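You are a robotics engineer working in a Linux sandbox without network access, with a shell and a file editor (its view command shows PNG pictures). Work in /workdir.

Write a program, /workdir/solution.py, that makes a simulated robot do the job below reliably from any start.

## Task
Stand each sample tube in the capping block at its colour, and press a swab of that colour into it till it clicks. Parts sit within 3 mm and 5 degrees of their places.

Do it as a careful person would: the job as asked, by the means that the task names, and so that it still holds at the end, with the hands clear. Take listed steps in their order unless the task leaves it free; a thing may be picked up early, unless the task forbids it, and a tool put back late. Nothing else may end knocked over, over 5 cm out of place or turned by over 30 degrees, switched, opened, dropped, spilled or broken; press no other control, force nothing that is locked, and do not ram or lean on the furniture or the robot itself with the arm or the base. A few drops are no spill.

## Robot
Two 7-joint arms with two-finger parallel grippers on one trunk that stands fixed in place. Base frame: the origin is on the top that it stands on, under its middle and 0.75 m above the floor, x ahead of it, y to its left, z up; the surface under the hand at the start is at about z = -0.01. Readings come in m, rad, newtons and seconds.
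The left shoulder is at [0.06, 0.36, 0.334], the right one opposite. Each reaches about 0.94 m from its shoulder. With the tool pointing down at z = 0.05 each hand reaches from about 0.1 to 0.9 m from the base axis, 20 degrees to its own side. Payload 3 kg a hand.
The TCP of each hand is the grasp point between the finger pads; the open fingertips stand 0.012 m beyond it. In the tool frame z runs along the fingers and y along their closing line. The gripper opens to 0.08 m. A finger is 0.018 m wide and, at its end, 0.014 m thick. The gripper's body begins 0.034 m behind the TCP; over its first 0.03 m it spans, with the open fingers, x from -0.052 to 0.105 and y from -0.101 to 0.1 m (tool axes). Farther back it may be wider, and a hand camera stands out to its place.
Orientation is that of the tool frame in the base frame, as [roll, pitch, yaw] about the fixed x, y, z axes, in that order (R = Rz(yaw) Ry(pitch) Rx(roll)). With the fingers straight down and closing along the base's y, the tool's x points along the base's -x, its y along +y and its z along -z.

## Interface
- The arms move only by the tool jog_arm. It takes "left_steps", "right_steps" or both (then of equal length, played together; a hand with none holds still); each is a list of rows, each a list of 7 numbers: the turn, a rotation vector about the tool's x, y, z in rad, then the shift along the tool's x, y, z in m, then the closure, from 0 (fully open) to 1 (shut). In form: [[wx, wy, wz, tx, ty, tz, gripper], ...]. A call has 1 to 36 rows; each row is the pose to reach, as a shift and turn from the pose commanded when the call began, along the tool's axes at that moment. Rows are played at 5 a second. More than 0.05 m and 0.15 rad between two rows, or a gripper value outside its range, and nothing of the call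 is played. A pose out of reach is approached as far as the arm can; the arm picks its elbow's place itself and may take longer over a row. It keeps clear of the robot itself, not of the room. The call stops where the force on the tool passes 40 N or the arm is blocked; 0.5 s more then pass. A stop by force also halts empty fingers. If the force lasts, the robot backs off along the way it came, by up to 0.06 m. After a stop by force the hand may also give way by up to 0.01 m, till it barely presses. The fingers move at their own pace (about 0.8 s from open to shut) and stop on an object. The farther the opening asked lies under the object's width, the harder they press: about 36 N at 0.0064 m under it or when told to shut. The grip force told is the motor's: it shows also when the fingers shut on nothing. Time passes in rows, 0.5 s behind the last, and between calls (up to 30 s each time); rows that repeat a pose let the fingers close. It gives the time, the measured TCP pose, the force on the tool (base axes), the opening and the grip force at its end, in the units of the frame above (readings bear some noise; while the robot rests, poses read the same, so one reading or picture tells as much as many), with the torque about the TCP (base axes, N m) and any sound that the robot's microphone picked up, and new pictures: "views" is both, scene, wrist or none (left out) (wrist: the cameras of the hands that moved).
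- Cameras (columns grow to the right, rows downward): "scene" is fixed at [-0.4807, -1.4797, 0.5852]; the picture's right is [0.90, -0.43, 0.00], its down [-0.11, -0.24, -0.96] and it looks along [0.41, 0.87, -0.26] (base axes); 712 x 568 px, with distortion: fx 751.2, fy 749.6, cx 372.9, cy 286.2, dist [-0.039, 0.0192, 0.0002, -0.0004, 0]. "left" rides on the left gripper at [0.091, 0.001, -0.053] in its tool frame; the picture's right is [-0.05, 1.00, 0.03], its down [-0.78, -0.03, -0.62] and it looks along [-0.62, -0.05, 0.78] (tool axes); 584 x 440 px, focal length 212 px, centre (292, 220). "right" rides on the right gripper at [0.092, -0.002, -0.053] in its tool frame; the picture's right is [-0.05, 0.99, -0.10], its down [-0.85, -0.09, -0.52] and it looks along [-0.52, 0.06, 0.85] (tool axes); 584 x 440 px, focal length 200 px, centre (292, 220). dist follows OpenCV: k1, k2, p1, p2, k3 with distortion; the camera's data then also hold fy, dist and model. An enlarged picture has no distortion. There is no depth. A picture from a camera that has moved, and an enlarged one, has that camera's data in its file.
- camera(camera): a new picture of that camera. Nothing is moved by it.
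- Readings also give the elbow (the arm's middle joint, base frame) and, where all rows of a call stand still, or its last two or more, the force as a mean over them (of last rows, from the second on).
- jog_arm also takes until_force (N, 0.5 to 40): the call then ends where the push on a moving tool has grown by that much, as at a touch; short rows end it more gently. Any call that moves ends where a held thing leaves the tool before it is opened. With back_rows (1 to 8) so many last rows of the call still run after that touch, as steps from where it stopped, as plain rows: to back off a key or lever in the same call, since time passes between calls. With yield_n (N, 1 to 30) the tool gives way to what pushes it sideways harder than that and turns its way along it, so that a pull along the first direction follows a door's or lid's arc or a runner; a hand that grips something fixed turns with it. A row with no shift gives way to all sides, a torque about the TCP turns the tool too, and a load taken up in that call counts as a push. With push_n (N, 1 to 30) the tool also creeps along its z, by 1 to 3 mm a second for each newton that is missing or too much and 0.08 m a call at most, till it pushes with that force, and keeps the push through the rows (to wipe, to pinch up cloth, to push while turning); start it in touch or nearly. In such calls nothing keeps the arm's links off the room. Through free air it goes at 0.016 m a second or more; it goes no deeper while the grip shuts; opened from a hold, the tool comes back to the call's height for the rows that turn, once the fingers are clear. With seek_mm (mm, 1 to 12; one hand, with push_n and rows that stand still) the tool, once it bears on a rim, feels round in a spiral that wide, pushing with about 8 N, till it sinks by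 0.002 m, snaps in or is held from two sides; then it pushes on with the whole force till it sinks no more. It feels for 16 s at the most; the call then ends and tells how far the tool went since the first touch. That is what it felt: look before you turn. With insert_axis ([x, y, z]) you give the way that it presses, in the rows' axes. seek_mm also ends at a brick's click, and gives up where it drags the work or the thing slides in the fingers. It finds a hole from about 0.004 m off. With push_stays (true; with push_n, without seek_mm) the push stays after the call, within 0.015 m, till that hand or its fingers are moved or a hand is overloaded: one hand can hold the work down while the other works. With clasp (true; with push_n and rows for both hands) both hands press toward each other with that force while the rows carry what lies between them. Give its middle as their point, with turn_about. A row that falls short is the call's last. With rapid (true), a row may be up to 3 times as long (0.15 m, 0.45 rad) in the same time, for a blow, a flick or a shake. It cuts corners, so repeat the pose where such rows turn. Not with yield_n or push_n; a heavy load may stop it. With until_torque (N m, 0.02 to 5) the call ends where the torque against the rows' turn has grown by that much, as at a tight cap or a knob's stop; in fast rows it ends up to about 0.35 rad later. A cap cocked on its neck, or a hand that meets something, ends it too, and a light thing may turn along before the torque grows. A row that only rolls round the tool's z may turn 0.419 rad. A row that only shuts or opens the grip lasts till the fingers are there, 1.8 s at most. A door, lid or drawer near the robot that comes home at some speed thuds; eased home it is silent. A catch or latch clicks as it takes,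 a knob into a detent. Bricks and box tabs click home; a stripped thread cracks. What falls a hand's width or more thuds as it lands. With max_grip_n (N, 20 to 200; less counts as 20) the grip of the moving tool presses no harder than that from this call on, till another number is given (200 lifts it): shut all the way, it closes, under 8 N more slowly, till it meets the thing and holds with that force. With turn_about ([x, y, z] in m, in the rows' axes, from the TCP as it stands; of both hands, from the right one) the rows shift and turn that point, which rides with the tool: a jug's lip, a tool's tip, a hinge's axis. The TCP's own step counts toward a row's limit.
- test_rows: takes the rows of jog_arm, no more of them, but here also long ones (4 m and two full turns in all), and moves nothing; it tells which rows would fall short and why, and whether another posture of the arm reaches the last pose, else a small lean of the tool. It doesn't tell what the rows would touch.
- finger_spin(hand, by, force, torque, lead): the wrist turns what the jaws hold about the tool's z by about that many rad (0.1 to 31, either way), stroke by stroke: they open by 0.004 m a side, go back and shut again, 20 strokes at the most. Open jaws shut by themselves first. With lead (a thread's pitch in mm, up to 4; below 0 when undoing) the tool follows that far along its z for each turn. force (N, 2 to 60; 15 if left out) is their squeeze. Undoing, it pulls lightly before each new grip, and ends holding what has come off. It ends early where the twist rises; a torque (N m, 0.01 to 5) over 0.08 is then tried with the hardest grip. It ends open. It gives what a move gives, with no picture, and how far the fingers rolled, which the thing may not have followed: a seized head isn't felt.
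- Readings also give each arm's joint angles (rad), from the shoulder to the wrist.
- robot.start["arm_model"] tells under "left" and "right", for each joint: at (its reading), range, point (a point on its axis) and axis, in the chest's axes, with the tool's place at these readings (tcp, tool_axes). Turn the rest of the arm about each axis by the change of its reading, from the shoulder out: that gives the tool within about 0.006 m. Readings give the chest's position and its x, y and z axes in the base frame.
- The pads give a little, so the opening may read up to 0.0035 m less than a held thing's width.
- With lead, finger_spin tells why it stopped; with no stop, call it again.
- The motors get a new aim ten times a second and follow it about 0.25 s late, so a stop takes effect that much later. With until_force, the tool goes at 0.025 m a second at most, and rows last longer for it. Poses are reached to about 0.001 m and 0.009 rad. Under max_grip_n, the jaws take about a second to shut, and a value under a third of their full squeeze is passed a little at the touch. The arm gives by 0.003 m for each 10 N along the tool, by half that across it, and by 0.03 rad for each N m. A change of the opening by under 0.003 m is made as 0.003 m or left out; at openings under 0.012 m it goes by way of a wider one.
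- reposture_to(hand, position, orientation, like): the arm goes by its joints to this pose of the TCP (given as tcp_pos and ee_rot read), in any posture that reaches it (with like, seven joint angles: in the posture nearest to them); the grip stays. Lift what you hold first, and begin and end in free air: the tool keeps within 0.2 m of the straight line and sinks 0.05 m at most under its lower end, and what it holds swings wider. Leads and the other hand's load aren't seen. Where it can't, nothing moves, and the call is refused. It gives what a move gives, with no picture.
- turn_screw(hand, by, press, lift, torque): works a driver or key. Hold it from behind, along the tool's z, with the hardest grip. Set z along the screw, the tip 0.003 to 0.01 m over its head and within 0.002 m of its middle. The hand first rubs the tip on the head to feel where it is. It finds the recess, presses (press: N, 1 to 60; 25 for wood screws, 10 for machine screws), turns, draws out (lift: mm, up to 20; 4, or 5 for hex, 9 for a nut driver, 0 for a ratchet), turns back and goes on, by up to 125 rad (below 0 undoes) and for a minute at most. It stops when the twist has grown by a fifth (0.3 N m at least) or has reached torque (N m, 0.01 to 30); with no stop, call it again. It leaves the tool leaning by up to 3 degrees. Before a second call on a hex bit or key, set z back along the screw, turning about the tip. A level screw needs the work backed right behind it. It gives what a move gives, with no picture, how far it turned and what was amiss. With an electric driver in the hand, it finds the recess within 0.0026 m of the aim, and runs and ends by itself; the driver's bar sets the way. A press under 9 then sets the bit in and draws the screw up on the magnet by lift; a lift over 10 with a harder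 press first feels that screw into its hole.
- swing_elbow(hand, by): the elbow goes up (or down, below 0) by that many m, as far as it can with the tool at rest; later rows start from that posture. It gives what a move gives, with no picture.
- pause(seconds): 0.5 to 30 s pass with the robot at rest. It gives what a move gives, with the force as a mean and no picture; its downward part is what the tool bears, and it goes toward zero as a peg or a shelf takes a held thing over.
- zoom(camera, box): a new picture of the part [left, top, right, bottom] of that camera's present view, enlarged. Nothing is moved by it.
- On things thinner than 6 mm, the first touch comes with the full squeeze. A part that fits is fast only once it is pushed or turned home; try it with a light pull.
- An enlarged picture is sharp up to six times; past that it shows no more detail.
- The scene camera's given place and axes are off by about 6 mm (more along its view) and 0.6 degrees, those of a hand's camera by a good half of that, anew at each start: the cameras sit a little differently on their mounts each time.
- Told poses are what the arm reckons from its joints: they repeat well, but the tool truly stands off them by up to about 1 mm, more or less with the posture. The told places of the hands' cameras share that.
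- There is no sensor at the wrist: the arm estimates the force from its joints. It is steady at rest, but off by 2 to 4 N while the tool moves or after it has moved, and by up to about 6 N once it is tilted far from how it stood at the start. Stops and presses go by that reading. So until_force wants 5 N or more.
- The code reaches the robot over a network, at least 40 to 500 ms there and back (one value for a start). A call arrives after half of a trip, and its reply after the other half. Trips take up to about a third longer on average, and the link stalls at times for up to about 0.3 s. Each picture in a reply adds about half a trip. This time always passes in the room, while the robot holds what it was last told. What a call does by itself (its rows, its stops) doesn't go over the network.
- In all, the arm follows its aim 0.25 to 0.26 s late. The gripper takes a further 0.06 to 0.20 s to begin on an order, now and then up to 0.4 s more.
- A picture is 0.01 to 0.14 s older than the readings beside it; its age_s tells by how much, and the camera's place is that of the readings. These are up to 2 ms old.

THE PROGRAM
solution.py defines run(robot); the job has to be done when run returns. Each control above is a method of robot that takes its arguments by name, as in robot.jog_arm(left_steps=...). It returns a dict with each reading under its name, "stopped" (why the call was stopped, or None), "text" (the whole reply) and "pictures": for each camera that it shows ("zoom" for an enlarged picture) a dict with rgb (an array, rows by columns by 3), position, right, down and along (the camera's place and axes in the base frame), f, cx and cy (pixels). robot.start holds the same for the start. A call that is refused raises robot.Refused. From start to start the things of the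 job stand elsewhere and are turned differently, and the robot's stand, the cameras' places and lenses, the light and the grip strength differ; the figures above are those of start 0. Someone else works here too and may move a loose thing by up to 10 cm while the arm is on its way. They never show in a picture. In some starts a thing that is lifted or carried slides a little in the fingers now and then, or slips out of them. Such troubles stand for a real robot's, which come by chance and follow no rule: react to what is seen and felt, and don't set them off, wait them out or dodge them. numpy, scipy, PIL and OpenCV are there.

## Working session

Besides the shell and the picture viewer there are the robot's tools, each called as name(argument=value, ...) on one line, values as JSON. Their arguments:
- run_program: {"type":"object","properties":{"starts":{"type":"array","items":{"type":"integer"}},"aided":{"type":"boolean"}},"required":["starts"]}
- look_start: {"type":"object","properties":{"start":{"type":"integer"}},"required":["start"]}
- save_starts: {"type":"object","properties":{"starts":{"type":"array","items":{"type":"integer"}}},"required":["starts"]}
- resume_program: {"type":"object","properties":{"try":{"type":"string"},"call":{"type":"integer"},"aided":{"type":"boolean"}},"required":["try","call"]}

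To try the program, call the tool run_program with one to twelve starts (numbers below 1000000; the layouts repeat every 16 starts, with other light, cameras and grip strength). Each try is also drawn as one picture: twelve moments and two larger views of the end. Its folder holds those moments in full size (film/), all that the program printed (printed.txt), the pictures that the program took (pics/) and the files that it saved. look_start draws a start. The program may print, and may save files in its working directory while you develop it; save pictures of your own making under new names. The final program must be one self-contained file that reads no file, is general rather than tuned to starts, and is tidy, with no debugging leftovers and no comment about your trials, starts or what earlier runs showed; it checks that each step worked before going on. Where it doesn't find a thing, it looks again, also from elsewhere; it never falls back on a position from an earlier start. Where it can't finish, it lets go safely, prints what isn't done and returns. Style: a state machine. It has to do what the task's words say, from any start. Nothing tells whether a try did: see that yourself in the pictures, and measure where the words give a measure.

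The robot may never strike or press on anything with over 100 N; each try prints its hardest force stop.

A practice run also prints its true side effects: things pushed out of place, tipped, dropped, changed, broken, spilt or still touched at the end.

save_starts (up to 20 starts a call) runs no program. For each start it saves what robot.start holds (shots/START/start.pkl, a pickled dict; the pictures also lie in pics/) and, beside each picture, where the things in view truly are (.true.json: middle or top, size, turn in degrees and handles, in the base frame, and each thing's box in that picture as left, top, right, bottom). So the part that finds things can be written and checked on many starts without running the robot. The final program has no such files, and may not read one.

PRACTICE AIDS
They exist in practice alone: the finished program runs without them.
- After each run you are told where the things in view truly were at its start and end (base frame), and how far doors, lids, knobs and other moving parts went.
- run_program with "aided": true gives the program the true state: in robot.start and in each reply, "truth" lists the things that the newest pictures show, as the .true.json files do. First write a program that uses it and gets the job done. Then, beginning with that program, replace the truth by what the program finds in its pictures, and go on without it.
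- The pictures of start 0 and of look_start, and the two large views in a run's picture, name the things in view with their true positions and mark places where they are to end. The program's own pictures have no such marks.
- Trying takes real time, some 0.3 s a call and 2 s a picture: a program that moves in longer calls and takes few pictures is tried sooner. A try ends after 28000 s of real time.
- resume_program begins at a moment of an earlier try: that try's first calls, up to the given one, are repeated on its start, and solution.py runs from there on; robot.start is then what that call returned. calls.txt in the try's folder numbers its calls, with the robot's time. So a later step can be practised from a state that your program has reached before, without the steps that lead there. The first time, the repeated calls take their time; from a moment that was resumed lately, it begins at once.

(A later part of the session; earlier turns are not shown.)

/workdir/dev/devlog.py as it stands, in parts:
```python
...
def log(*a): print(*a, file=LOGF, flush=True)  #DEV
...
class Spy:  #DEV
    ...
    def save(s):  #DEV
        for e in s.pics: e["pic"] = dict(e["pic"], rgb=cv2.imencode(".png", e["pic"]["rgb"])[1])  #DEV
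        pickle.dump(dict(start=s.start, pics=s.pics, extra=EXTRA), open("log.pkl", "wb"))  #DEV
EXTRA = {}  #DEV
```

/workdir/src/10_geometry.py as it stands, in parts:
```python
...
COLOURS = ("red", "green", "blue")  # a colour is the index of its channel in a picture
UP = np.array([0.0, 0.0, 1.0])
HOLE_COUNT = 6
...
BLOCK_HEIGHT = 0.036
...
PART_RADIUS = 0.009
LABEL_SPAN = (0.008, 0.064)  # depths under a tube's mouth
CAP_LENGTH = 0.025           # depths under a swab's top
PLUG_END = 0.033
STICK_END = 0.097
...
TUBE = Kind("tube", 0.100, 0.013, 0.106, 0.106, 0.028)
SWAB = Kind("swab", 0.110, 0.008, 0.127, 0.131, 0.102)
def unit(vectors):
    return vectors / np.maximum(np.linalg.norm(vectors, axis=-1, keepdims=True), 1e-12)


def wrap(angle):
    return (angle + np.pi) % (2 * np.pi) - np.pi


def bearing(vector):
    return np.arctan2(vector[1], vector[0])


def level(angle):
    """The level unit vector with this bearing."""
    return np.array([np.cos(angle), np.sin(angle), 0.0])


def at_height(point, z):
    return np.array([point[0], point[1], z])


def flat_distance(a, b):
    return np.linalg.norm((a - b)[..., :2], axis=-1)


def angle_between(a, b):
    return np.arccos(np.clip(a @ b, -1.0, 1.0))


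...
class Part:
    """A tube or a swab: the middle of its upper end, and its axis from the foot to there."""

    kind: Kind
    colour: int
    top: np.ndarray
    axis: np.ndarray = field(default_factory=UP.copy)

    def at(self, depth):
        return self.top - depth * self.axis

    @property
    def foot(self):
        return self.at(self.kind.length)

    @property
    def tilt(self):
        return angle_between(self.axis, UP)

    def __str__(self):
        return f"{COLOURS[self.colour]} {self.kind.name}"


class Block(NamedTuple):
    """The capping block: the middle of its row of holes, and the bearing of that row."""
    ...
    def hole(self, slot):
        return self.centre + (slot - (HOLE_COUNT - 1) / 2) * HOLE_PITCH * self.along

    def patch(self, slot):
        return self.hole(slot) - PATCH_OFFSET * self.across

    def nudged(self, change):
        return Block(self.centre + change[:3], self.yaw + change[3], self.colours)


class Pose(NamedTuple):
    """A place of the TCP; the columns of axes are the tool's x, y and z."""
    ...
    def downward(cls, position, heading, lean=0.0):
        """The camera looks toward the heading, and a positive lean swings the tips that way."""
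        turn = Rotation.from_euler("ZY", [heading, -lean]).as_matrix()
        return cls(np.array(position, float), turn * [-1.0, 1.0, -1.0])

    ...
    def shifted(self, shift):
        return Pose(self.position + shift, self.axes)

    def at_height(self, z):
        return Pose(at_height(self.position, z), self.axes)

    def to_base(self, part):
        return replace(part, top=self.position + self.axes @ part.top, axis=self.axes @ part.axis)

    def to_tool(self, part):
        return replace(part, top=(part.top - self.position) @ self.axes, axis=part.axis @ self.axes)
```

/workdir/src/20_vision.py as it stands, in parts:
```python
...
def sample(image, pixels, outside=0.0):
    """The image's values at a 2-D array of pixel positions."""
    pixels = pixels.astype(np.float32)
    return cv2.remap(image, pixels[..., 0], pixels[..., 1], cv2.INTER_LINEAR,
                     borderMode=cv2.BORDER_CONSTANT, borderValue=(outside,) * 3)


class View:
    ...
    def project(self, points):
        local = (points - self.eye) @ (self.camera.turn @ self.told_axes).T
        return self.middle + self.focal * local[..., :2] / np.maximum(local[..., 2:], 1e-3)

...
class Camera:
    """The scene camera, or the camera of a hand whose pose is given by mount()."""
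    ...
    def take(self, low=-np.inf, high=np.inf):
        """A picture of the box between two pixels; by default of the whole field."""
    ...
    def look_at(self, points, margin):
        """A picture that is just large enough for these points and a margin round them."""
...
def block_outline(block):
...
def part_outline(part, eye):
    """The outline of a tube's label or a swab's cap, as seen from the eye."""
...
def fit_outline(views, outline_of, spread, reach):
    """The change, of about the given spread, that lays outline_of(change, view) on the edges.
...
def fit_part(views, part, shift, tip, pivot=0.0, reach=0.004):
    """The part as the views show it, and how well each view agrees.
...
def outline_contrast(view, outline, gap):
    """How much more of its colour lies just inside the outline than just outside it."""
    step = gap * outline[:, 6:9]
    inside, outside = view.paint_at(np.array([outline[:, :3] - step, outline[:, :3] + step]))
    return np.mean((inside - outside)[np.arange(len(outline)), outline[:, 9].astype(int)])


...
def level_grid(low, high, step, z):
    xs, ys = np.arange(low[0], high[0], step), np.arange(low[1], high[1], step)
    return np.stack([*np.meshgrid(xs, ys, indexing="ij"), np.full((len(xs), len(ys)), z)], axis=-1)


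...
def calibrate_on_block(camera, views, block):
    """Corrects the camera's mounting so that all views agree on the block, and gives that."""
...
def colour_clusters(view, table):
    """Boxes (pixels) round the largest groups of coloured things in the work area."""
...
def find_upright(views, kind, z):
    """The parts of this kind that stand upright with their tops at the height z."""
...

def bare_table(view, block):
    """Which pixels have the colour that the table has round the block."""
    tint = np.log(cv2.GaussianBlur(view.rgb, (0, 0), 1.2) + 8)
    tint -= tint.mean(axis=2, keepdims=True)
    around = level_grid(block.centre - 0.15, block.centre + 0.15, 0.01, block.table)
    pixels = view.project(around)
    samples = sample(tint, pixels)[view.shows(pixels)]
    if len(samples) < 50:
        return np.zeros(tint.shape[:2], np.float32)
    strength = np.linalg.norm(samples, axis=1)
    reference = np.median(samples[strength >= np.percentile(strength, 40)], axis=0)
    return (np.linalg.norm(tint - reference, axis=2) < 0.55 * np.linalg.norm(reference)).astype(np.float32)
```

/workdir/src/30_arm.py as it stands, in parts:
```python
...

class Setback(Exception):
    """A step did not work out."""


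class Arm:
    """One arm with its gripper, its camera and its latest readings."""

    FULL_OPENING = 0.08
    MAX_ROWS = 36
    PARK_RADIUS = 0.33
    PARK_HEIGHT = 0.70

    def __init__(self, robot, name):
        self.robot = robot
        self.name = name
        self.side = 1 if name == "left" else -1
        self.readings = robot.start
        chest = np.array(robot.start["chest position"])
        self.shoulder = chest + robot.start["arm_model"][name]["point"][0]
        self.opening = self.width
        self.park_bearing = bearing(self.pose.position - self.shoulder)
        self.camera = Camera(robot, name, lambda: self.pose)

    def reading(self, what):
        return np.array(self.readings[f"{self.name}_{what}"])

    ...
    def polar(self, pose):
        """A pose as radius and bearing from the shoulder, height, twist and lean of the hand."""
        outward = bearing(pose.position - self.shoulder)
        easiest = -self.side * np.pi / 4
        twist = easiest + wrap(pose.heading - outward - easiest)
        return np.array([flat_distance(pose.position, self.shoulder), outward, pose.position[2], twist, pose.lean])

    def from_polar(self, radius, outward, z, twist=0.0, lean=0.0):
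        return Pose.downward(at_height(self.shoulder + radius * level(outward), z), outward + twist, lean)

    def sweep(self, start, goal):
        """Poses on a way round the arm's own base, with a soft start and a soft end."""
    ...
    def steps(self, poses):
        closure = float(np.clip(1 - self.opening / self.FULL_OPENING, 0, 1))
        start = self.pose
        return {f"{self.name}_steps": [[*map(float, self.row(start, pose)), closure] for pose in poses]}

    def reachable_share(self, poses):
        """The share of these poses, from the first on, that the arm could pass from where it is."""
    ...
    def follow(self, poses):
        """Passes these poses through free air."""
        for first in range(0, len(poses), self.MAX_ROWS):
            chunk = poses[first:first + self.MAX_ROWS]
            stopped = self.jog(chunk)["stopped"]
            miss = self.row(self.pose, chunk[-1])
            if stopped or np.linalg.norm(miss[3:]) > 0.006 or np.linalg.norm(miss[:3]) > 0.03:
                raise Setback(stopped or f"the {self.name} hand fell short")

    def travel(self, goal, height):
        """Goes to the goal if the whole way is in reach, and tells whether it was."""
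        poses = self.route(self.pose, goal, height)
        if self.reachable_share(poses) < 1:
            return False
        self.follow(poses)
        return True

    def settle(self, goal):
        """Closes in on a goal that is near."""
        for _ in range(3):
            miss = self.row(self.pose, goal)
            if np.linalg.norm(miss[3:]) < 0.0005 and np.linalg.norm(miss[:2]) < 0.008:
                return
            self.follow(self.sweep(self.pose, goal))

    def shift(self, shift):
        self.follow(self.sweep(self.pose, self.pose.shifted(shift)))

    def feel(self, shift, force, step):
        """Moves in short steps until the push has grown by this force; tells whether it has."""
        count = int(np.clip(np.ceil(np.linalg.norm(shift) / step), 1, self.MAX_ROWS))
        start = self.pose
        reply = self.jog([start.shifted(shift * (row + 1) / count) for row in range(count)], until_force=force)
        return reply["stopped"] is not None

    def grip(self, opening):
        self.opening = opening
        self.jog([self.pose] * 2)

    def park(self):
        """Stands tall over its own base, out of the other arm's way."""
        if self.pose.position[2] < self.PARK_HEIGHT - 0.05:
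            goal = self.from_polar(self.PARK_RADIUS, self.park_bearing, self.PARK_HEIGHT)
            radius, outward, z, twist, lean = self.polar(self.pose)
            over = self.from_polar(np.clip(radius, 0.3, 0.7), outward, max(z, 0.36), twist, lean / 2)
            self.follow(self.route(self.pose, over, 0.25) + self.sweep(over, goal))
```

```bash
cd /workdir; grep -v "^  #" $(ls -d runs/* | tail -1)/log.txt | cut -c1-200
```

```text
Block(centre=array([0.2455, 0.2094, 0.03  ]), yaw=-1.6299655624637608, colours=(0, 2, 1, 0, 2, 1))
Block(centre=array([0.241 , 0.2047, 0.03  ]), yaw=-1.6241367014273342, colours=(0, 2, 1, 0, 2, 1))
Block(centre=array([0.2494, 0.2278, 0.03  ]), yaw=-1.637433048743637, colours=(0, 2, 1, 0, 2, 1))
None
Block(centre=array([0.2422, 0.212 , 0.03  ]), yaw=-1.6305904180517974, colours=(0, 2, 1, 0, 2, 1))
None
Block(centre=array([0.2455, 0.2153, 0.03  ]), yaw=-1.628782009737001, colours=(0, 2, 1, 0, 2, 1))
test left 36 left hand would fall short: row 26, 27, 28, 29, 30, 31, 32, 33, 34, 35, 36 (row 26: joint 2, 7 at its end (1 is at the shoulder); short by 0.008 m and 2.199 rad; another posture of the ar
test left 36 left hand would fall short: row 34, 35, 36 (row 34: joint 2, 7 at its end (1 is at the shoulder); short by 0.001 m and 1.571 rad; another posture of the arm reaches the last pose)
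test right 25 right hand would fall short: row 22, 23, 24, 25 (row 22: the arm would meet the other arm; short by 0.006 m and 0.0 rad; another posture of the arm reaches the last pose)
test right 23 right hand would fall short: row 19, 20, 21, 22, 23 (row 19: the arm would meet the other arm; short by 0.005 m and 0.0 rad; no clear posture reaches the last pose from here; it does wit
Block(centre=array([0.246 , 0.2152, 0.03  ]), yaw=-1.6226476533438339, colours=(0, 2, 1, 0, 2, 1))
Block(centre=array([0.2447, 0.2161, 0.03  ]), yaw=-1.62301157936301, colours=(0, 2, 1, 0, 2, 1))
test right 36 right hand would fall short: row 2, 3, 4, 5, 6, 7, 8, 9, 10, 11, 12, 31, 32, 33, 34, 35, 36 (row 2: the arm would meet the other arm; short by 0.011 m and 0.0 rad; another posture of the
test right 36 right hand would fall short: row 2, 3, 4, 5, 6, 7, 8, 9, 10, 11, 12, 13, 14, 15, 16, 17, 18, 19, 20, 21, 22, 23, 24, 25, 26, 27, 28, 29, 30, 31, 32, 33, 34, 35, 36 (row 2: the arm would 
```

```bash
cd /workdir; grep "jog_arm" runs/009_start13/log.txt | cut -c1-112; cat > dev/film.py <<'E'
import sys,cv2
im=cv2.imread(sys.argv[1]+'/film.png'); cv2.imwrite('/workdir/pics/m1.png',im)
E
```

```text
  # 2 jog_arm left 3.2 [0.3745, 0.4877, 0.4998] q [-0.452, -0.38, 0.054, 1.991, 0.009, 1.963, -0.023] F [1.7, -0
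  # 4 jog_arm left 7.0 [0.3662, 0.4847, 0.6999] q [-0.463, -0.438, 0.044, 1.524, 0.024, 2.054, -0.024] F [-2.0, 
  # 6 jog_arm right 11.5 [0.3051, -0.1241, 0.5006] q [0.67, -0.377, 0.077, 1.986, 0.016, 1.967, -0.021] F [0.3, 
  # 8 jog_arm right 15.2 [0.2993, -0.1323, 0.6995] q [0.674, -0.438, 0.052, 1.524, 0.023, 2.056, -0.031] F [0.9,
  # 11 jog_arm left 21.9 [0.3151, 0.1528, 0.2001] q [-0.112, -0.866, 1.143, 2.943, 0.829, 0.735, 0.592] F [0.0, 
  # 14 jog_arm left 26.9 [0.3164, 0.1516, 0.2604] q [-0.129, -0.503, 0.789, 2.587, 0.304, 1.306, -0.288] F [-0.5
  # 17 jog_arm left 33.0 [0.3157, 0.152, 0.1794] q [0.419, -0.349, 0.168, 2.882, 0.625, 0.744, -2.173] F [0.9, -
  # 20 jog_arm left 38.7 [0.3165, 0.1517, 0.1801] q [0.532, -0.387, 0.176, 2.923, 0.124, 0.606, -3.138] F [2.4, 
  # 24 jog_arm left 49.0 [0.3903, 0.361, 0.5792] q [-0.342, -0.656, 0.204, 2.026, 0.124, 1.759, -1.241] F [0.2, 
  # 25 jog_arm left 54.0 [0.3658, 0.4839, 0.6996] q [-0.791, -0.459, 0.232, 1.524, 0.12, 2.063, -0.143] F [1.5, 
  # 29 jog_arm right 62.9 [0.2421, 0.2156, 0.1818] q [1.108, 0.372, 0.086, 1.981, 0.426, 0.857, -1.936] F [-0.6,
  # 32 jog_arm right 68.4 [0.2444, 0.2135, 0.1802] q [1.08, 0.356, 0.187, 2.012, -0.089, 0.782, -2.993] F [-0.1,
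  # 36 jog_arm right 71.7 [0.2446, 0.213, 0.2029] q [1.072, 0.318, 0.197, 2.002, -0.08, 0.829, -2.998] F [0.6, -
```

View /workdir/runs/009_start13/film.png

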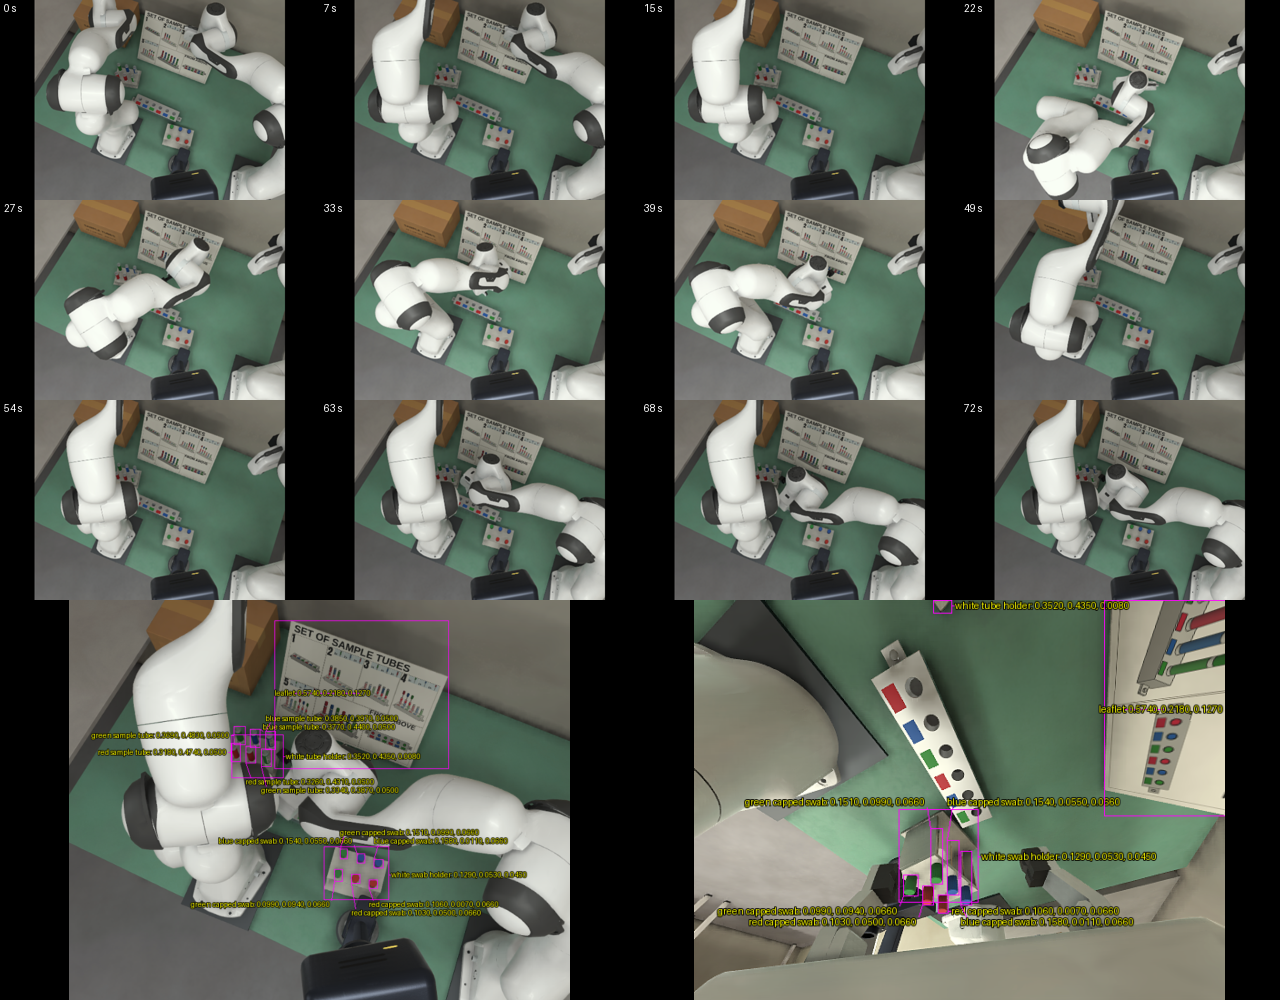

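```bash
cd /workdir; python3 - <<'E'
import pickle,numpy as np
np.set_printoptions(precision=3,suppress=True)
L={e['tag']:e for e in pickle.load(open('runs/005_start7/log.pkl','rb'))}
def bp(e,u,v,ax,val=0):
    c=e['pic']; p,R=e['left']
    d=R.T@(c['along']+c['right']*(u-c['cx'])/c['f']+c['down']*(v-c['cy'])/c['f']); o=R.T@(c['position']-p)
    return o+d*(val-o[ax])/d[ax]
e=L['side']
for n,u,v in [('tip',872,20),('cam low',1035,152),('cam out',1063,188),('cam in',999,178),('cam top',1028,220),('box',775,141),('box2',768,215),('link7',778,283),('link7b',947,283)]: print(n,bp(e,u-583,v,1,-0.012 if n!='tip' else -0.05))
for n,u,v in [('body',832,106),('body',908,106)]: print(n,bp(e,u-583,v,1,-0.09))
e=L['front']
for n,u,v in [('tip',1347,41),('pad',1377,84),('knuckle',1316,118),('body',1245,143),('body2',1222,200),('body3',1222,330),('pilot',1222,400),('plug',1680,350)]: print(n,bp(e,u-1166,v,0,-0.01))
E
```

```text
tip [-0.004 -0.05   0.017]
cam low [ 0.09  -0.012 -0.045]
cam out [ 0.104 -0.012 -0.063]
cam in [ 0.069 -0.012 -0.058]
cam top [ 0.083 -0.012 -0.077]
box [-0.056 -0.012 -0.041]
box2 [-0.056 -0.012 -0.075]
link7 [-0.048 -0.012 -0.104]
link7b [ 0.039 -0.012 -0.105]
body [-0.022 -0.09  -0.03 ]
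body [ 0.014 -0.09  -0.03 ]
tip [-0.01   0.059  0.016]
pad [-0.01   0.042 -0.003]
knuckle [-0.01   0.069 -0.018]
body [-0.01   0.1   -0.029]
body2 [-0.01   0.107 -0.052]
body3 [-0.01   0.098 -0.099]
pilot [-0.01   0.094 -0.121]
plug [-0.01  -0.094 -0.106]
```

```bash
cd /workdir; python3 - <<'E'
s=open('src/30_arm.py').read()
s=s.replace('''    PARK_RADIUS = 0.33
    PARK_HEIGHT = 0.70
''','''    PARK_RADIUS = 0.30
    PARK_HEIGHT = 0.75
    PARK_JOINTS = (-0.47, 0.0, 1.39, 0.0, 2.22, 0.0)  # from the second joint on
''')
s=s.replace("self.park_bearing = bearing","self.first_bearing = bearing")
s=s.replace('''        self.shoulder = chest + robot.start["arm_model"][name]["point"][0]
''','''        model = robot.start["arm_model"][name]
        self.shoulder = chest + model["point"][0]
        self.swivel_sign = np.sign(model["axis"][0][2])
''')
s=s.replace('''    @property
    def holding''','''    @property
    def facing(self):
        """The bearing that the first joint is turned to."""
        return self.swivel_sign * self.reading("joint angles")[0]

    @property
    def holding''')
s=s.replace('''        start = self.pose
        return {f"{self.name}_steps": [[*map(float, self.row(start, pose)), closure] for pose in poses]}
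''','''        start, turn, rows = self.pose, np.zeros(3), []
        for pose in poses:
            row = self.row(start, pose)
            # Past half a turn, the rotation vector has to go on the same way round.
            turn = min(row[:3], row[:3] - 2 * np.pi * unit(row[:3]), key=lambda way: np.linalg.norm(way - turn))
            rows.append([*map(float, turn), *map(float, row[3:]), closure])
        return {f"{self.name}_steps": rows}
''')
s=s.replace('''        for first in range(0, len(poses), self.MAX_ROWS):
            chunk = poses[first:first + self.MAX_ROWS]
''','''        while poses:
            start = self.pose
            within = itertools.takewhile(lambda pose: np.linalg.norm(self.row(start, pose)[:3]) < 2.6, poses)
            chunk = list(within)[:self.MAX_ROWS]
            poses = poses[len(chunk):]
''')
i=s.index("    def park(self)")
s=s[:i]+'''    def park(self, facing):
        """Stands tall over its own base, out of the other arm's way."""
        radius, outward, z, twist, lean = self.polar(self.pose)
        if z > self.PARK_HEIGHT - 0.01 and abs(self.facing - facing) < 0.15:
            return
        goal = self.from_polar(self.PARK_RADIUS, facing, self.PARK_HEIGHT)
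        inward = np.clip(radius, 0.32, 0.5)
        forward = outward + np.clip(self.first_bearing - outward, -0.4, 0.4)
        for over in (self.from_polar(inward, forward, max(z, ROOM_HEIGHT), twist, lean / 2),
                     self.from_polar(inward, outward, max(z, ROOM_HEIGHT), twist, lean)):
            for height in (CARRY_HEIGHT, min(z + 0.04, CARRY_HEIGHT), z):
                poses = self.route(self.pose, over, height) + self.sweep(over, goal)
                if self.reachable_share(poses) == 1:
                    self.follow(poses)
                    self.straighten(goal, facing)
                    return
        raise Setback(f"the {self.name} arm finds no way up")

    def straighten(self, pose, facing):
        """Brings the parked arm's elbow back into the upright plane through its hand."""
        if abs(self.facing - facing) < 0.1:
            return
        self.readings = self.robot.reposture_to(
            hand=self.name, position=pose.position.tolist(),
            orientation=Rotation.from_matrix(pose.axes).as_euler("xyz").tolist(),
            like=[float(self.swivel_sign * facing), *self.PARK_JOINTS])


'''
s=s.replace('''class Setback(Exception)''','''CARRY_HEIGHT = 0.25  # of the TCP: a held part passes over all other parts
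ROOM_HEIGHT = 0.34   # of the TCP: the hand passes over all that stands on the table


class Setback(Exception)''')
a=s.index("    def travel(self"); b=s.index("    def settle(")
s=s[:a]+s[b:]
open('src/30_arm.py','w').write(s)
E
cat > src/40_planner.py <<'E'
# ----------------------------------------------------------------------------------------
# Choosing poses that are in reach and clear of everything
# ----------------------------------------------------------------------------------------

WORK_OPENING = 0.030
HEADINGS = np.radians(np.arange(0, 360, 10))
LEANS = np.radians([0, -8, 8, -16, 16, -24, 24, -30, 30])
HOPELESS = 60.0  # a cost beyond which a pose is not tried


def hand_spheres():
    """Balls (x, y, z, radius in the tool frame) that cover the fingers, and the rest of the hand."""
    half = WORK_OPENING / 2
    fingers = [(x, sign * (half + y), z, 0.008) for sign in (1, -1) for x in (-0.003, 0.003)
               for y, z in ((0.007, 0.005), (0.007, -0.005), (0.013, -0.016), (0.018, -0.026))]
    palm = [(x, y, -0.043, 0.009) for x in (-0.011, 0.011) for y in np.linspace(-0.09, 0.09, 13)]
    body = [(0.0, y, z, 0.024) for y in np.linspace(-0.08, 0.08, 7) for z in (-0.06, -0.09, -0.125)]
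    fittings = [(-0.042, y, z, 0.012) for y in (-0.008, 0.008) for z in (-0.055, -0.075)]
    camera = [(0.09, 0.0, -0.064, 0.021), (0.06, 0.0, -0.078, 0.01)]
    flange = [(0.0, 0.0, z, 0.048) for z in (-0.135, -0.175, -0.215, -0.245)]
    return np.array(fingers), np.array(palm + body + fittings + camera + flange)


FINGER_SPHERES, HAND_SPHERES = hand_spheres()


def capsule_distance(points, start, end, radius):
    along = end - start
    nearest = start + np.clip((points - start) @ along / (along @ along), 0, 1)[..., None] * along
    return np.linalg.norm(points - nearest, axis=-1) - radius


def cylinder_distance(points, top, axis, length, radius):
    height = (points - top) @ axis
    beside = np.linalg.norm(points - top - height[..., None] * axis, axis=-1) - radius
    return np.hypot(np.maximum(beside, 0), np.maximum(abs(height + length / 2) - length / 2, 0))


def shortage(value, wanted, scale):
    return (np.maximum(wanted - value, 0) / scale) ** 2


class Room:
    """How high things stand on the table, carved out of the views: no ray to bare table is blocked."""

    STEP = 0.01
    CEILING = 0.45
    LOW, HIGH = np.array([-0.2, -0.9]), np.array([1.0, 0.9])

    def __init__(self, views, block):
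        self.block = block
        self.grid = level_grid(self.LOW, self.HIGH, self.STEP, block.table)
        masks = [bare_table(view, block) for view in views]
        self.heights = np.zeros(self.grid.shape[:2])
        filled = np.ones(self.heights.shape, bool)
        for height in np.arange(0, self.CEILING, self.STEP):
            for view, mask in zip(views, masks):
                filled &= sample(mask, view.project(self.grid + height * UP)) < 0.9
            self.heights += self.STEP * filled
        self.heights = ndimage.grey_opening(self.heights, size=3)
        self.distances = None

    def trim(self, posts):
        """Cuts the heights down round things of known height: (place, radius, height)."""
        for place, radius, height in posts:
            near = flat_distance(self.grid, place) < radius
            self.heights[near] = np.minimum(self.heights[near], height)
        # The table's near edge is no obstacle, and the robot there is known without looking.
        self.heights[(self.grid - self.block.centre) @ self.block.across < -0.2] = 0
        free = np.arange(0, self.CEILING + 0.1, self.STEP) > self.heights[..., None] + 1e-6
        self.distances = self.STEP * (ndimage.distance_transform_edt(free) - ndimage.distance_transform_edt(~free))

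    def distance(self, points):
        cells = (points - self.grid[0, 0]) / self.STEP
        above = np.maximum(cells[..., 2] - self.distances.shape[2], 0) * self.STEP
        return ndimage.map_coordinates(self.distances, np.moveaxis(cells, -1, 0), order=1, mode="nearest") + above


class Transfer(NamedTuple):
    """A way to bring a part to its slot: the poses in which the hand takes and leaves it."""

    cost: float
    arm: Arm
    part: Part
    slot: int
    pick: Pose
    place: Pose


class Planner:
    """Rates poses by reach and by clearance from the robot, the room and the parts."""

    MAST = [(np.array([0.0, 0.0, 0.0]), np.array([0.0, 0.0, 0.03]), 0.055),
            (np.array([0.025, 0.0, 0.105]), np.array([-0.08, 0.0, 0.105]), 0.028),
            (np.array([-0.018, 0.0, 0.12]), np.array([-0.15, 0.0, 0.9]), 0.02)]
    FLANGE_LENGTH = 0.207  # from the TCP back to the last joint but one
    WRIST_OFFSET = 0.088

    def __init__(self, arms):
        self.arms = arms
        self.room = None
        self.parts = []

    def other(self, arm):
        return self.arms[arm is self.arms[0]]

    def idle_facing(self, arm, places):
        """Where the other arm is to face: its shoulder is narrowest toward the front."""
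        idle = self.other(arm)
        nearest = min(places, key=lambda place: flat_distance(place, idle.shoulder))
        if flat_distance(nearest, idle.shoulder) > 0.27:
            return idle.first_bearing
        return np.clip(bearing(nearest - idle.shoulder), -1.15, 1.15)

    def robot_capsules(self, arm, facing):
        capsules = list(self.MAST)
        for each in self.arms:
            capsules += [(at_height(each.shoulder, 0.0), at_height(each.shoulder, 0.05), 0.085),
                         (at_height(each.shoulder, 0.1), each.shoulder, 0.06)]
        shoulder, aside = self.other(arm).shoulder, 0.07 * level(facing + np.pi / 2)
        return capsules + [(arm.shoulder - 0.07 * UP, arm.shoulder, 0.08),
                           (shoulder - aside, shoulder + aside, 0.062),
                           (shoulder - aside, shoulder - 0.14 * UP, 0.06),
                           (shoulder + aside, shoulder + 0.14 * UP - 0.06 * level(facing), 0.06)]

    def cost(self, arm, poses, facing, spared=()):
        """A cost for each pose: near 0 for an easy one. The spared parts may be touched."""
        positions = np.array([pose.position for pose in poses])
        axes = np.array([pose.axes for pose in poses])
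        pointing = axes[:, :, 2]
        flange = positions - self.FLANGE_LENGTH * pointing
        left = unit(np.cross(flange - arm.shoulder, pointing))
        wrist = flange - self.WRIST_OFFSET * np.cross(pointing, left)
        stretch = np.linalg.norm(wrist - arm.shoulder, axis=1)
        twist = np.arctan2(np.sum(left * axes[:, :, 0], axis=1) * -1, np.sum(left * axes[:, :, 1], axis=1))
        twist_left = np.radians(164) - abs(wrap(twist + arm.side * np.pi / 4))
        total = (shortage(stretch, 0.25, 0.03) + shortage(0.72 - stretch, 0.04, 0.012)
                 + shortage(twist_left, 0.6, 0.2))

        def placed(spheres):
            return positions[:, None] + np.einsum("nij,mj->nmi", axes, spheres[:, :3]), spheres[:, 3]

        hand, hand_radii = placed(HAND_SPHERES)
        forearm = np.stack([wrist - 0.02 * left, wrist + 0.07 * left], axis=1)
        bulk, bulk_radii = np.concatenate([hand, forearm], axis=1), np.r_[hand_radii, 0.052, 0.052]
        fingers, finger_radii = placed(FINGER_SPHERES)
        whole, radii = np.concatenate([bulk, fingers], axis=1), np.r_[bulk_radii, finger_radii]

        gaps = [capsule_distance(whole, *capsule) - radii for capsule in self.robot_capsules(arm, facing)]
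        total += shortage(np.min(gaps, axis=(0, 2)), 0.035, 0.012)
        gaps = [cylinder_distance(whole, part.top, part.axis, part.kind.length, PART_RADIUS) - radii
                for part in self.parts if part not in spared]
        if gaps:
            gap = np.min(gaps, axis=(0, 2))
            total += shortage(gap, 0.012, 0.004) + HOPELESS * (gap < 0.0005)
        if self.room:
            total += shortage(np.min(self.room.distance(bulk) - bulk_radii, axis=1), 0.025, 0.01)
        return total

    def column_cost(self, arm, poses, facing, spared):
        """The cost of going down to each pose from the carrying height."""
        levels = [poses, [pose.at_height(0.18) for pose in poses], [pose.at_height(CARRY_HEIGHT) for pose in poses]]
        return np.max([self.cost(arm, each, facing, spared) for each in levels], axis=0)

    def places(self, arm, held, seat, block, facing, spared):
        """Poses that put the held part (tool frame) upright on its seat, with their costs."""
        poses = [upright_pose(held, heading, seat.top) for heading in HEADINGS]
        along_row = 0.3 * abs(np.cos(HEADINGS - block.yaw)) ** 20  # neighbours would hide the seat
        return poses, self.column_cost(arm, poses, facing, spared) + along_row

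    def transfers(self, part, slot, seat, block, spared):
        """The more promising ways to bring this part to this seat."""
        found = []
        for arm, lean in itertools.product(self.arms, LEANS):
            facing = self.idle_facing(arm, [part.top, seat.top])
            picks = [Pose.downward(part.at(part.kind.grip_depth), heading, lean) for heading in HEADINGS]
            pick_costs = self.column_cost(arm, picks, facing, [part])
            if pick_costs.min() > HOPELESS:
                continue
            held = picks[0].to_tool(replace(part, axis=UP))
            places, place_costs = self.places(arm, held, seat, block, facing, [part, *spared])
            twists = [np.array([arm.polar(pose)[3] for pose in poses]) for poses in (picks, places)]
            costs = (pick_costs[:, None] + place_costs + 0.1 * abs(twists[0][:, None] - twists[1])
                     + 0.02 * abs(twists[0][:, None]) + (lean / 0.3) ** 2)
            for _ in range(3):
                i, j = np.unravel_index(costs.argmin(), costs.shape)
                found.append(Transfer(costs[i, j], arm, part, slot, picks[i], places[j]))
                costs += 1.0 * (np.cos(HEADINGS - HEADINGS[i]) > 0.9)[:, None]
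                costs += 1.0 * (np.cos(HEADINGS - HEADINGS[j]) > 0.9)
        return [transfer for transfer in found if transfer.cost < HOPELESS]

    def route(self, arm, start, goal, height):
        """A way from start to goal, with a detour where the direct one is tight."""
        facing = self.other(arm).facing
        if start.position[2] > ROOM_HEIGHT + 0.1:
            radius, outward, z, twist, lean = arm.polar(goal)
            entry = arm.from_polar(np.clip(radius, 0.3, 0.62), outward, max(z, ROOM_HEIGHT), twist, lean)
            return self.detour(arm, start, entry, 0.0, facing) + arm.route(entry, goal, height)
        return self.detour(arm, start, goal, height, facing)

    def detour(self, arm, start, goal, height, facing):
        routes = [arm.route(start, goal, height)]
        middle = (arm.polar(start.at_height(max(start.position[2], height)))
                  + arm.polar(goal.at_height(max(goal.position[2], height)))) / 2
        for radius, outward in ((0.07, 0.0), (-0.07, 0.0), (0.0, 0.2 * arm.side), (0.05, 0.35 * arm.side)):
            via = arm.from_polar(*(middle + [radius, outward, 0, 0, 0]))
            routes.append(arm.route(start, via, height) + arm.route(via, goal, height))
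        return min(routes, key=lambda poses: np.sum(self.cost(arm, poses, facing) + 0.5))


def upright_pose(held, heading, top):
    """The pose with this heading in which the held part (tool frame) stands upright at top."""
    pose = Pose.downward(top, heading, np.arctan2(-held.axis[0], -held.axis[2]))
    return pose.shifted(-pose.axes @ held.top)


E
cat > src/50_job.py <<'E'
# ----------------------------------------------------------------------------------------
# The job
# ----------------------------------------------------------------------------------------

class State(enum.Enum):
    FIND_BLOCK = enum.auto()
    CALIBRATE = enum.auto()
    SURVEY = enum.auto()
    CHOOSE = enum.auto()
    APPROACH = enum.auto()
    GRASP = enum.auto()
    CARRY = enum.auto()
    STAND_TUBE = enum.auto()
    THREAD_SWAB = enum.auto()
    PRESS_SWAB = enum.auto()
    RELEASE = enum.auto()
    CHECK = enum.auto()
    RECOVER = enum.auto()
    FINISH = enum.auto()
    DONE = enum.auto()


class Job:
    """The state machine: each state is the method of its name, and gives the next state."""

    # The leaflet's steps: three tubes, three more, three swabs, three more.
    STEPS = [(kind, slots) for kind in (TUBE, SWAB) for slots in ((0, 1, 2), (3, 4, 5))]
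    MAX_SETBACKS = 14
    TOUCH_FORCE = 7.0
    PRESS_FORCES = (30.0, 37.0)

    def __init__(self, robot):
        self.robot = robot
        self.arms = [Arm(robot, "left"), Arm(robot, "right")]
        self.scene = Camera(robot, "scene")
        self.planner = Planner(self.arms)
        self.block = None
        self.loose = []     # parts that are still to be moved
        self.seated = {}    # parts seen in their places, by kind and slot
        self.transfer = None
        self.way = None     # poses from where the hand is to over the chosen part
        self.held = None    # the part in the fingers, in the tool frame
        self.seat = None    # where the part of the transfer is to end
        self.setbacks = 0

    def run(self):
        state = State.FIND_BLOCK
        while state is not State.DONE:
            log("STATE", state.name, round(time.process_time(), 1)); self.robot._state = state.name  #DEV
            try:
                state = getattr(self, state.name.lower())()
            except (Setback, self.robot.Refused) as trouble:
                print(f"{state.name}: {trouble}")
                log("SETBACK", state.name, trouble)  #DEV
                self.setbacks += 1
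                state = State.RECOVER if self.setbacks <= self.MAX_SETBACKS else State.FINISH

    @property
    def arm(self):
        return self.transfer.arm

    def nominal_seat(self, kind, slot):
        return Part(kind, self.block.colours[slot], at_height(self.block.hole(slot), self.block.table + kind.seated_top))

    def visit(self, arm, poses, height, penalties=0.0):
        """Takes the empty hand to the best of these poses that it can reach; tells whether it could."""
        facing = self.planner.other(arm).facing
        costs = self.planner.cost(arm, poses, facing) + penalties
        costs += self.planner.cost(arm, [pose.at_height(max(pose.position[2], height)) for pose in poses], facing)
        for index in np.argsort(costs)[:4]:
            way = self.planner.route(arm, arm.pose, poses[index], height)
            if costs[index] < HOPELESS / 4 and arm.reachable_share(way) == 1:
                arm.follow(way)
                return True
        return False

    # -- finding things --------------------------------------------------------------

    def find_block(self):
        """Looks down from both hands and from the scene camera, more widely if need be."""
        for reach, swing in ((0.36, 0.0), (0.6, 0.3), (0.45, 0.6)):
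            corners = [(x, y, 0.0) for x in (0.1, 0.1 + reach) for y in (-reach, reach)]
            views = []
            for arm in self.arms:
                outward = np.clip(arm.first_bearing - arm.side * swing, -1.0, 1.0)
                way = arm.route(arm.pose, arm.from_polar(0.34, outward, 0.5, lean=-0.45), ROOM_HEIGHT)
                if arm.reachable_share(way) == 1:
                    arm.follow(way)
                views.append(arm.camera.look_at(corners, 0.0))
                arm.opening = WORK_OPENING
                arm.park(arm.first_bearing)
            views.append(self.scene.look_at(corners, 0.0))
            blocks = [block for block in (find_block(view, BLOCK_HEIGHT) for view in views) if block]
            log("blocks", [b.centre for b in blocks])  #DEV
            for block in blocks:
                agreeing = sum(flat_distance(block.centre, other.centre) < 0.05 for other in blocks)
                if agreeing > len(blocks) / 2:
                    self.block = block
                    return State.CALIBRATE
        print("The capping block was not found.")
        return State.FINISH

    def calibrate(self):
        """Each hand views the block from several sides, which tells how its camera really sits."""
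        found = []
        for arm in self.arms:
            views = []
            for twist, lean, z in ((0.9, 0.2, 0.2), (0.0, -0.4, 0.27), (-1.5, 0.35, 0.19), (-2.7, 0.0, 0.18)):
                poses, penalties = [], []
                for along, across, turn in itertools.product(np.linspace(-0.15, 0.15, 7), (0, 0.04, 0.08), (-0.3, 0, 0.3)):
                    spot = at_height(self.block.centre + along * self.block.along + across * self.block.across, z)
                    heading = bearing(spot - arm.shoulder) + arm.side * twist + turn
                    ahead = (self.block.centre - spot) @ level(heading)
                    poses.append(Pose.downward(spot, heading, lean))
                    penalties.append((np.hypot(along, across) / 0.1) ** 2 + abs(turn) + shortage(ahead, 0.0, 0.05))
                if self.visit(arm, poses, 0.18, np.array(penalties)):
                    views.append(arm.camera.look_at([self.block.patch(0), self.block.patch(HOLE_COUNT - 1)], 0.035))
            arm.park(arm.first_bearing)
            guesses = [find_block(view, self.block.centre[2]) for view in views]
            guess = next((block for block in guesses if block), self.block)
            block, shares = calibrate_on_block(arm.camera, views, guess) if views else (None, [])
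            log("calib", arm.name, block, np.round(shares, 2), arm.camera.shift); EXTRA[arm.name] = (arm.camera.turn, arm.camera.shift, tuple(block))  #DEV
            if sum(share > 0.4 for share in shares) < 3:
                self.block = None
                raise Setback(f"the {arm.name} camera did not see the block well enough")
            self.block = block
            found.append(block)
        self.block = Block(np.mean([block.centre for block in found], axis=0),
                           np.mean([block.yaw for block in found]), self.block.colours)
        return State.SURVEY

    def survey(self):
        """Finds the loose parts and maps the room; while parts are missing, from more places."""
        block, wide, close = self.block, [], []
        for stations in ([(0.3, 0.06), (0.04, 0.12)], [(0.2, 0.15), (0.12, -0.06), (0.42, 0.12)]):
            for arm in self.arms:
                self.planner.other(arm).park(self.planner.other(arm).first_bearing)
                for along, across in stations:
                    spot = block.centre - arm.side * along * block.along + across * block.across
                    poses = [Pose.downward(at_height(spot + (x, y, 0), ROOM_HEIGHT + 0.02), bearing(spot - arm.shoulder), -0.45)
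                             for x, y in itertools.product(np.linspace(-0.15, 0.15, 7), repeat=2)]
                    penalties = np.array([(flat_distance(pose.position, spot) / 0.1) ** 2 for pose in poses])
                    if self.visit(arm, poses, ROOM_HEIGHT, penalties):
                        wide.append(arm.camera.take())
                        close += [arm.camera.take(*box) for box in colour_clusters(wide[-1], block.table)]
            parts = [part for kind in (TUBE, SWAB) for part in find_upright(close, kind, block.table + kind.racked_top)]
            self.loose = [part for part in parts
                          if all(flat_distance(part.top, block.hole(slot)) > 0.015 for slot in range(HOLE_COUNT))]
            if len(self.loose) + len(self.seated) >= 2 * HOLE_COUNT:
                break
        self.planner.room = Room(wide, block)
        self.planner.room.trim(
            [(part.top, 0.07, SWAB.holder_height) for part in self.loose]
            + [(part.top, 0.05, part.kind.holder_height) for part in self.loose]
            + [(block.hole(slot), 0.04, BLOCK_HEIGHT) for slot in range(HOLE_COUNT)]
            + [(arm.shoulder, 0.17, 0.02) for arm in self.arms] + [(np.zeros(3), 0.08, 0.02)])
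        EXTRA.setdefault("rooms", []).append(self.planner.room.heights)  #DEV
        for p in self.loose: log("loose", p, p.top, p.axis, err(self.robot, p))  #DEV
        return State.CHOOSE

    def choose(self):
        """Picks the next part, its slot, the arm and the poses, and tries the whole way without moving."""
        self.planner.parts = self.loose + list(self.seated.values())
        for kind, slots in self.STEPS:
            options = []
            for slot in slots:
                if (kind, slot) in self.seated or (kind is SWAB and (TUBE, slot) not in self.seated):
                    continue
                seat = self.nominal_seat(kind, slot)
                for part in self.loose:
                    if part.kind is kind and part.colour == seat.colour:
                        options += self.planner.transfers(part, slot, seat, self.block, [self.seated.get((TUBE, slot))])
            last_arm = self.transfer and self.arm
            options.sort(key=lambda option: option.cost + 1.0 * option.slot + 0.5 * (option.arm is not last_arm))
            for option in options[:25]:
                log("option", option.arm.name, option.part, option.slot, round(option.cost, 2), option.arm.polar(option.pick), option.arm.polar(option.place))  #DEV
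                if self.rehearse(option):
                    self.transfer, self.seat = option, self.nominal_seat(kind, option.slot)
                    return State.APPROACH
        return State.FINISH

    def rehearse(self, transfer):
        arm = transfer.arm
        self.planner.other(arm).park(self.planner.idle_facing(arm, [transfer.part.top, transfer.place.position]))
        hover = transfer.pick.shifted((transfer.part.kind.grip_depth + 0.025) * UP)
        self.way = self.planner.route(arm, arm.pose, hover, 0.2)
        onward = self.planner.route(arm, transfer.pick, transfer.place.shifted(-0.008 * UP), CARRY_HEIGHT)
        return arm.reachable_share(self.way + [transfer.pick] * 3 + onward) == 1

    # -- taking a part ---------------------------------------------------------------

    def approach(self):
        """Goes over the part and looks where exactly it is now."""
        arm, part = self.arm, self.transfer.part
        arm.follow(self.way)
        view = arm.camera.look_at([part.top, part.at(painted_depth(part.kind))], 0.022)
        seen = locate_upright(view, part)
        if seen is None:
            raise Setback(f"the {part} is not where it was")
        log("approach", seen, seen.top - part.top, err(self.robot, seen))  #DEV
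        part.top, part.axis = seen.top, seen.axis
        return State.GRASP

    def grasp(self):
        arm, part = self.arm, self.transfer.part
        pick = self.transfer.pick._replace(position=part.at(part.kind.grip_depth))
        arm.settle(pick.at_height(arm.pose.position[2]))
        if arm.feel(pick.position - arm.pose.position, self.TOUCH_FORCE, 0.005):
            raise Setback(f"the fingers met something beside the {part}")
        arm.settle(pick)
        arm.grip(0.0)
        if not arm.holding:
            raise Setback(f"the fingers missed the {part}")
        self.held = arm.pose.to_tool(part)
        self.look_at_held()
        return State.CARRY

    def look_at_held(self, also=()):
        """Sees how the part sits in the fingers now; gives the view, which also shows these points."""
        arm = self.arm
        if not arm.holding:
            raise Setback(f"the {self.held} slipped out")
        part = arm.pose.to_base(self.held)
        view = arm.camera.look_at([part.top, part.foot, *also], 0.018)
        seen = locate_held(view, arm.pose, self.held)
        if seen is None:
            raise Setback(f"the {part} is not to be seen in the fingers")
        log("held", seen.top * 1e3, seen.axis, "change", (seen.top - self.held.top) * 1e3, round(np.degrees(angle_between(seen.axis, self.held.axis)), 2), err(self.robot, arm.pose.to_base(seen)))  #DEV
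        self.held = seen
        return view

    def carry(self):
        arm = self.arm
        arm.follow([arm.pose.shifted(rise * UP) for rise in np.linspace(0.004, 0.028, 7)])
        above = self.transfer.place.at_height(CARRY_HEIGHT if self.held.kind is SWAB else 0.17)
        arm.follow(self.planner.route(arm, arm.pose, above, CARRY_HEIGHT))
        return State.STAND_TUBE if self.held.kind is TUBE else State.THREAD_SWAB

    # -- putting it in ---------------------------------------------------------------

    def aim(self, rise):
        """Lines the held part up over its seat and lowers it until it is this much above it."""
        arm, slot = self.arm, self.transfer.slot
        if self.held.kind is TUBE:
            view = self.look_at_held([self.block.hole(slot), self.block.patch(slot)])
            target = locate_block(view, self.block).hole(slot)
        else:
            tube = self.seated[TUBE, slot]
            tube = locate_upright(self.look_at_held([tube.top, tube.at(LABEL_SPAN[1])]), tube)
            if tube is None:
                raise Setback("the tube is not to be seen in the block")
            target = tube.top
            log("tube", tube.top - self.nominal_seat(TUBE, slot).top, tube.axis, err(self.robot, tube))  #DEV
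        log("aim", (target - self.block.hole(slot)) * 1e3)  #DEV
        self.seat.top = at_height(target, self.seat.top[2])
        goal = upright_pose(self.held, arm.pose.heading, self.seat.top + rise * UP)
        arm.settle(goal.at_height(max(arm.pose.position[2], goal.position[2])))
        if arm.pose.position[2] > goal.position[2] + 0.002:
            if arm.feel(goal.position - arm.pose.position, self.TOUCH_FORCE, 0.005):
                raise Setback(f"the {self.held} met something on its way down")

    def rise_over_seat(self):
        return self.arm.pose.to_base(self.held).top[2] - self.seat.top[2]

    def stand_tube(self):
        over_rim = BLOCK_HEIGHT - (TUBE.seated_top - TUBE.length) + 0.006
        self.aim(over_rim)
        self.aim(over_rim)
        touched = self.arm.feel(-(self.rise_over_seat() + 0.006) * UP, self.TOUCH_FORCE, 0.002)
        log("stand", touched, self.rise_over_seat())  #DEV
        if not touched or self.rise_over_seat() > 0.003:
            raise Setback(f"the {self.held} did not reach the bottom of its hole")
        return State.RELEASE

    def thread_swab(self):
        over_mouth = PLUG_END - CAP_LENGTH + 0.008
        self.aim(over_mouth)
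        self.aim(over_mouth)
        return State.PRESS_SWAB

    def press_swab(self):
        arm = self.arm
        for force in self.PRESS_FORCES:
            arm.feel(-(self.rise_over_seat() + 0.015) * UP, force, 0.0012)
            log("press", self.rise_over_seat(), arm.readings["text"][-400:].replace("\n", "|"))  #DEV
            if "click" in arm.readings["text"]:
                return State.RELEASE
        raise Setback(f"the {self.held} did not click")

    def release(self):
        self.arm.grip(WORK_OPENING)
        self.held = None
        self.arm.shift(0.04 * UP)
        return State.CHECK

    def check(self):
        """Looks whether the part stands in its place by itself."""
        seat = self.seat
        view = self.arm.camera.look_at([seat.top, self.block.hole(self.transfer.slot)], 0.02)
        seen = locate_upright(view, seat)
        if seen is None:
            raise Setback(f"the {seat} is not in its place")
        log("check", seen.top - self.nominal_seat(seat.kind, self.transfer.slot).top, seen.axis, err(self.robot, seen))  #DEV
        self.loose.remove(self.transfer.part)
        self.seated[seat.kind, self.transfer.slot] = seen
        return State.CHOOSE

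    # -- ending ----------------------------------------------------------------------

    def recover(self):
        return State.DONE

    def finish(self):
        for arm in self.arms:
            arm.park(arm.first_bearing)
        return State.DONE


def run(robot):
    robot = Spy(robot)  #DEV
    try: return Job(robot).run()  #DEV
    finally: robot.save()  #DEV
    Job(robot).run()
E
python3 - <<'E'
s=open('/workdir/src/20_vision.py').read()
s=s.replace('''def bare_table(view''','''def painted_depth(kind):
    return LABEL_SPAN[1] if kind is TUBE else CAP_LENGTH


def best_match(view, candidates, gap):
    return max(candidates, key=lambda part: outline_contrast(view, part_outline(part, view.eye), gap))


def locate_upright(view, part):
    """A part that stands within a few millimetres of where it was, or None."""
    offsets = np.linspace(-0.006, 0.006, 7)
    guess = best_match(view, [replace(part, top=part.top + (x, y, 0), axis=UP) for x in offsets for y in offsets], 0.0015)
    seen, (share,) = fit_part([view], guess, (0.003, 0.003, 0.0003), 0.01 if part.kind is TUBE else 0.002, reach=0.003)
    log("  upright", round(share, 2))  #DEV
    return seen if share > 0.4 else None


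def locate_block(view, block):
    """The block as this one view shows it, which takes out the arm's own small errors."""
    change, _ = fit_outline([view], lambda change, _: block_outline(block.nudged(change)),
                            (0.001, 0.001, 0.0001, 0.0005), 0.003)
    return block.nudged(change)


def stick_end(view, swab):
    """The pixel at which a swab's wooden stick meets its cotton, or None where that is unclear."""
    depths = np.arange(PLUG_END + 0.012, STICK_END + 0.03, 0.0005)
    side = unit(np.cross(swab.axis, view.eye - swab.top))
    slants = np.linspace(-0.03, 0.03, 25)[:, None, None]
    pixels = view.project(swab.at(depths[:, None]) + slants * depths[:, None] * side)
    r, g, b = np.moveaxis(sample(cv2.GaussianBlur(view.rgb, (0, 0), 0.8), pixels), -1, 0)
    warmth, yellow = (r - b) / (r + 10), (g - b) / (r + 10)
    wood = (warmth > 0.6 * np.median(warmth[10:15, :30])) & (yellow > 0.06)
    lengths = np.argmin(ndimage.binary_closing(np.pad(wood, ((0, 0), (4, 0)), constant_values=True), np.ones((1, 5)))[:, 4:], axis=1)
    longest = np.flatnonzero(lengths >= lengths.max() - 2)
    return pixels[longest[len(longest) // 2], lengths.max()]


def locate_held(view, pose, held):
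    """How a part sits between the pads (tool frame), given how it sat before; None if unseen."""
    def moved(part, change):
        turn = Rotation.from_rotvec([change[3], change[4], 0]).as_matrix()
        return replace(part, top=turn @ part.top + change[:3], axis=turn @ part.axis)

    def fitted(guess):
        change, (share,) = fit_outline(
            [view], lambda change, _: part_outline(pose.to_base(moved(guess, change)), view.eye),
            (0.0005, 0.0005, 0.0005, 0.004, 0.01), 0.002)
        return moved(guess, change), share

    seen, share = fitted(held)
    log("  held share", round(share, 2))  #DEV
    return seen if share > 0.5 else None


def bare_table(view''')
open('/workdir/src/20_vision.py','w').write(s)
E
cat >> dev/devlog.py <<'E'
def err(robot, p):  #DEV
    T = [t for t in (robot.truth or []) if t["name"].endswith(p.kind.name) and t["name"].startswith(COLOURS[p.colour])]  #DEV
    if not T: return ""  #DEV
    c = p.at(p.kind.length / 2); t = min(T, key=lambda t: np.linalg.norm(c - t["centre"]))  #DEV
    return f"ERR {np.round((c - t['centre']) * 1e3, 1)} tilt {np.degrees(p.tilt):.1f}/{t['tilt']}"  #DEV
E
cat > build.sh <<'E'
#!/bin/bash
# ./build.sh dev | final
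cd /workdir
if [ "$1" = final ]; then cat src/*.py | grep -v '#DEV$' > solution.py
else cat src/10_geometry.py dev/devlog.py src/[2-9]*.py > solution.py; cp solution.py dev/sol.py; fi
python3 -m py_compile solution.py && wc -l solution.py
E
chmod +x build.sh; ./build.sh dev
```

```text
1345 solution.py
```

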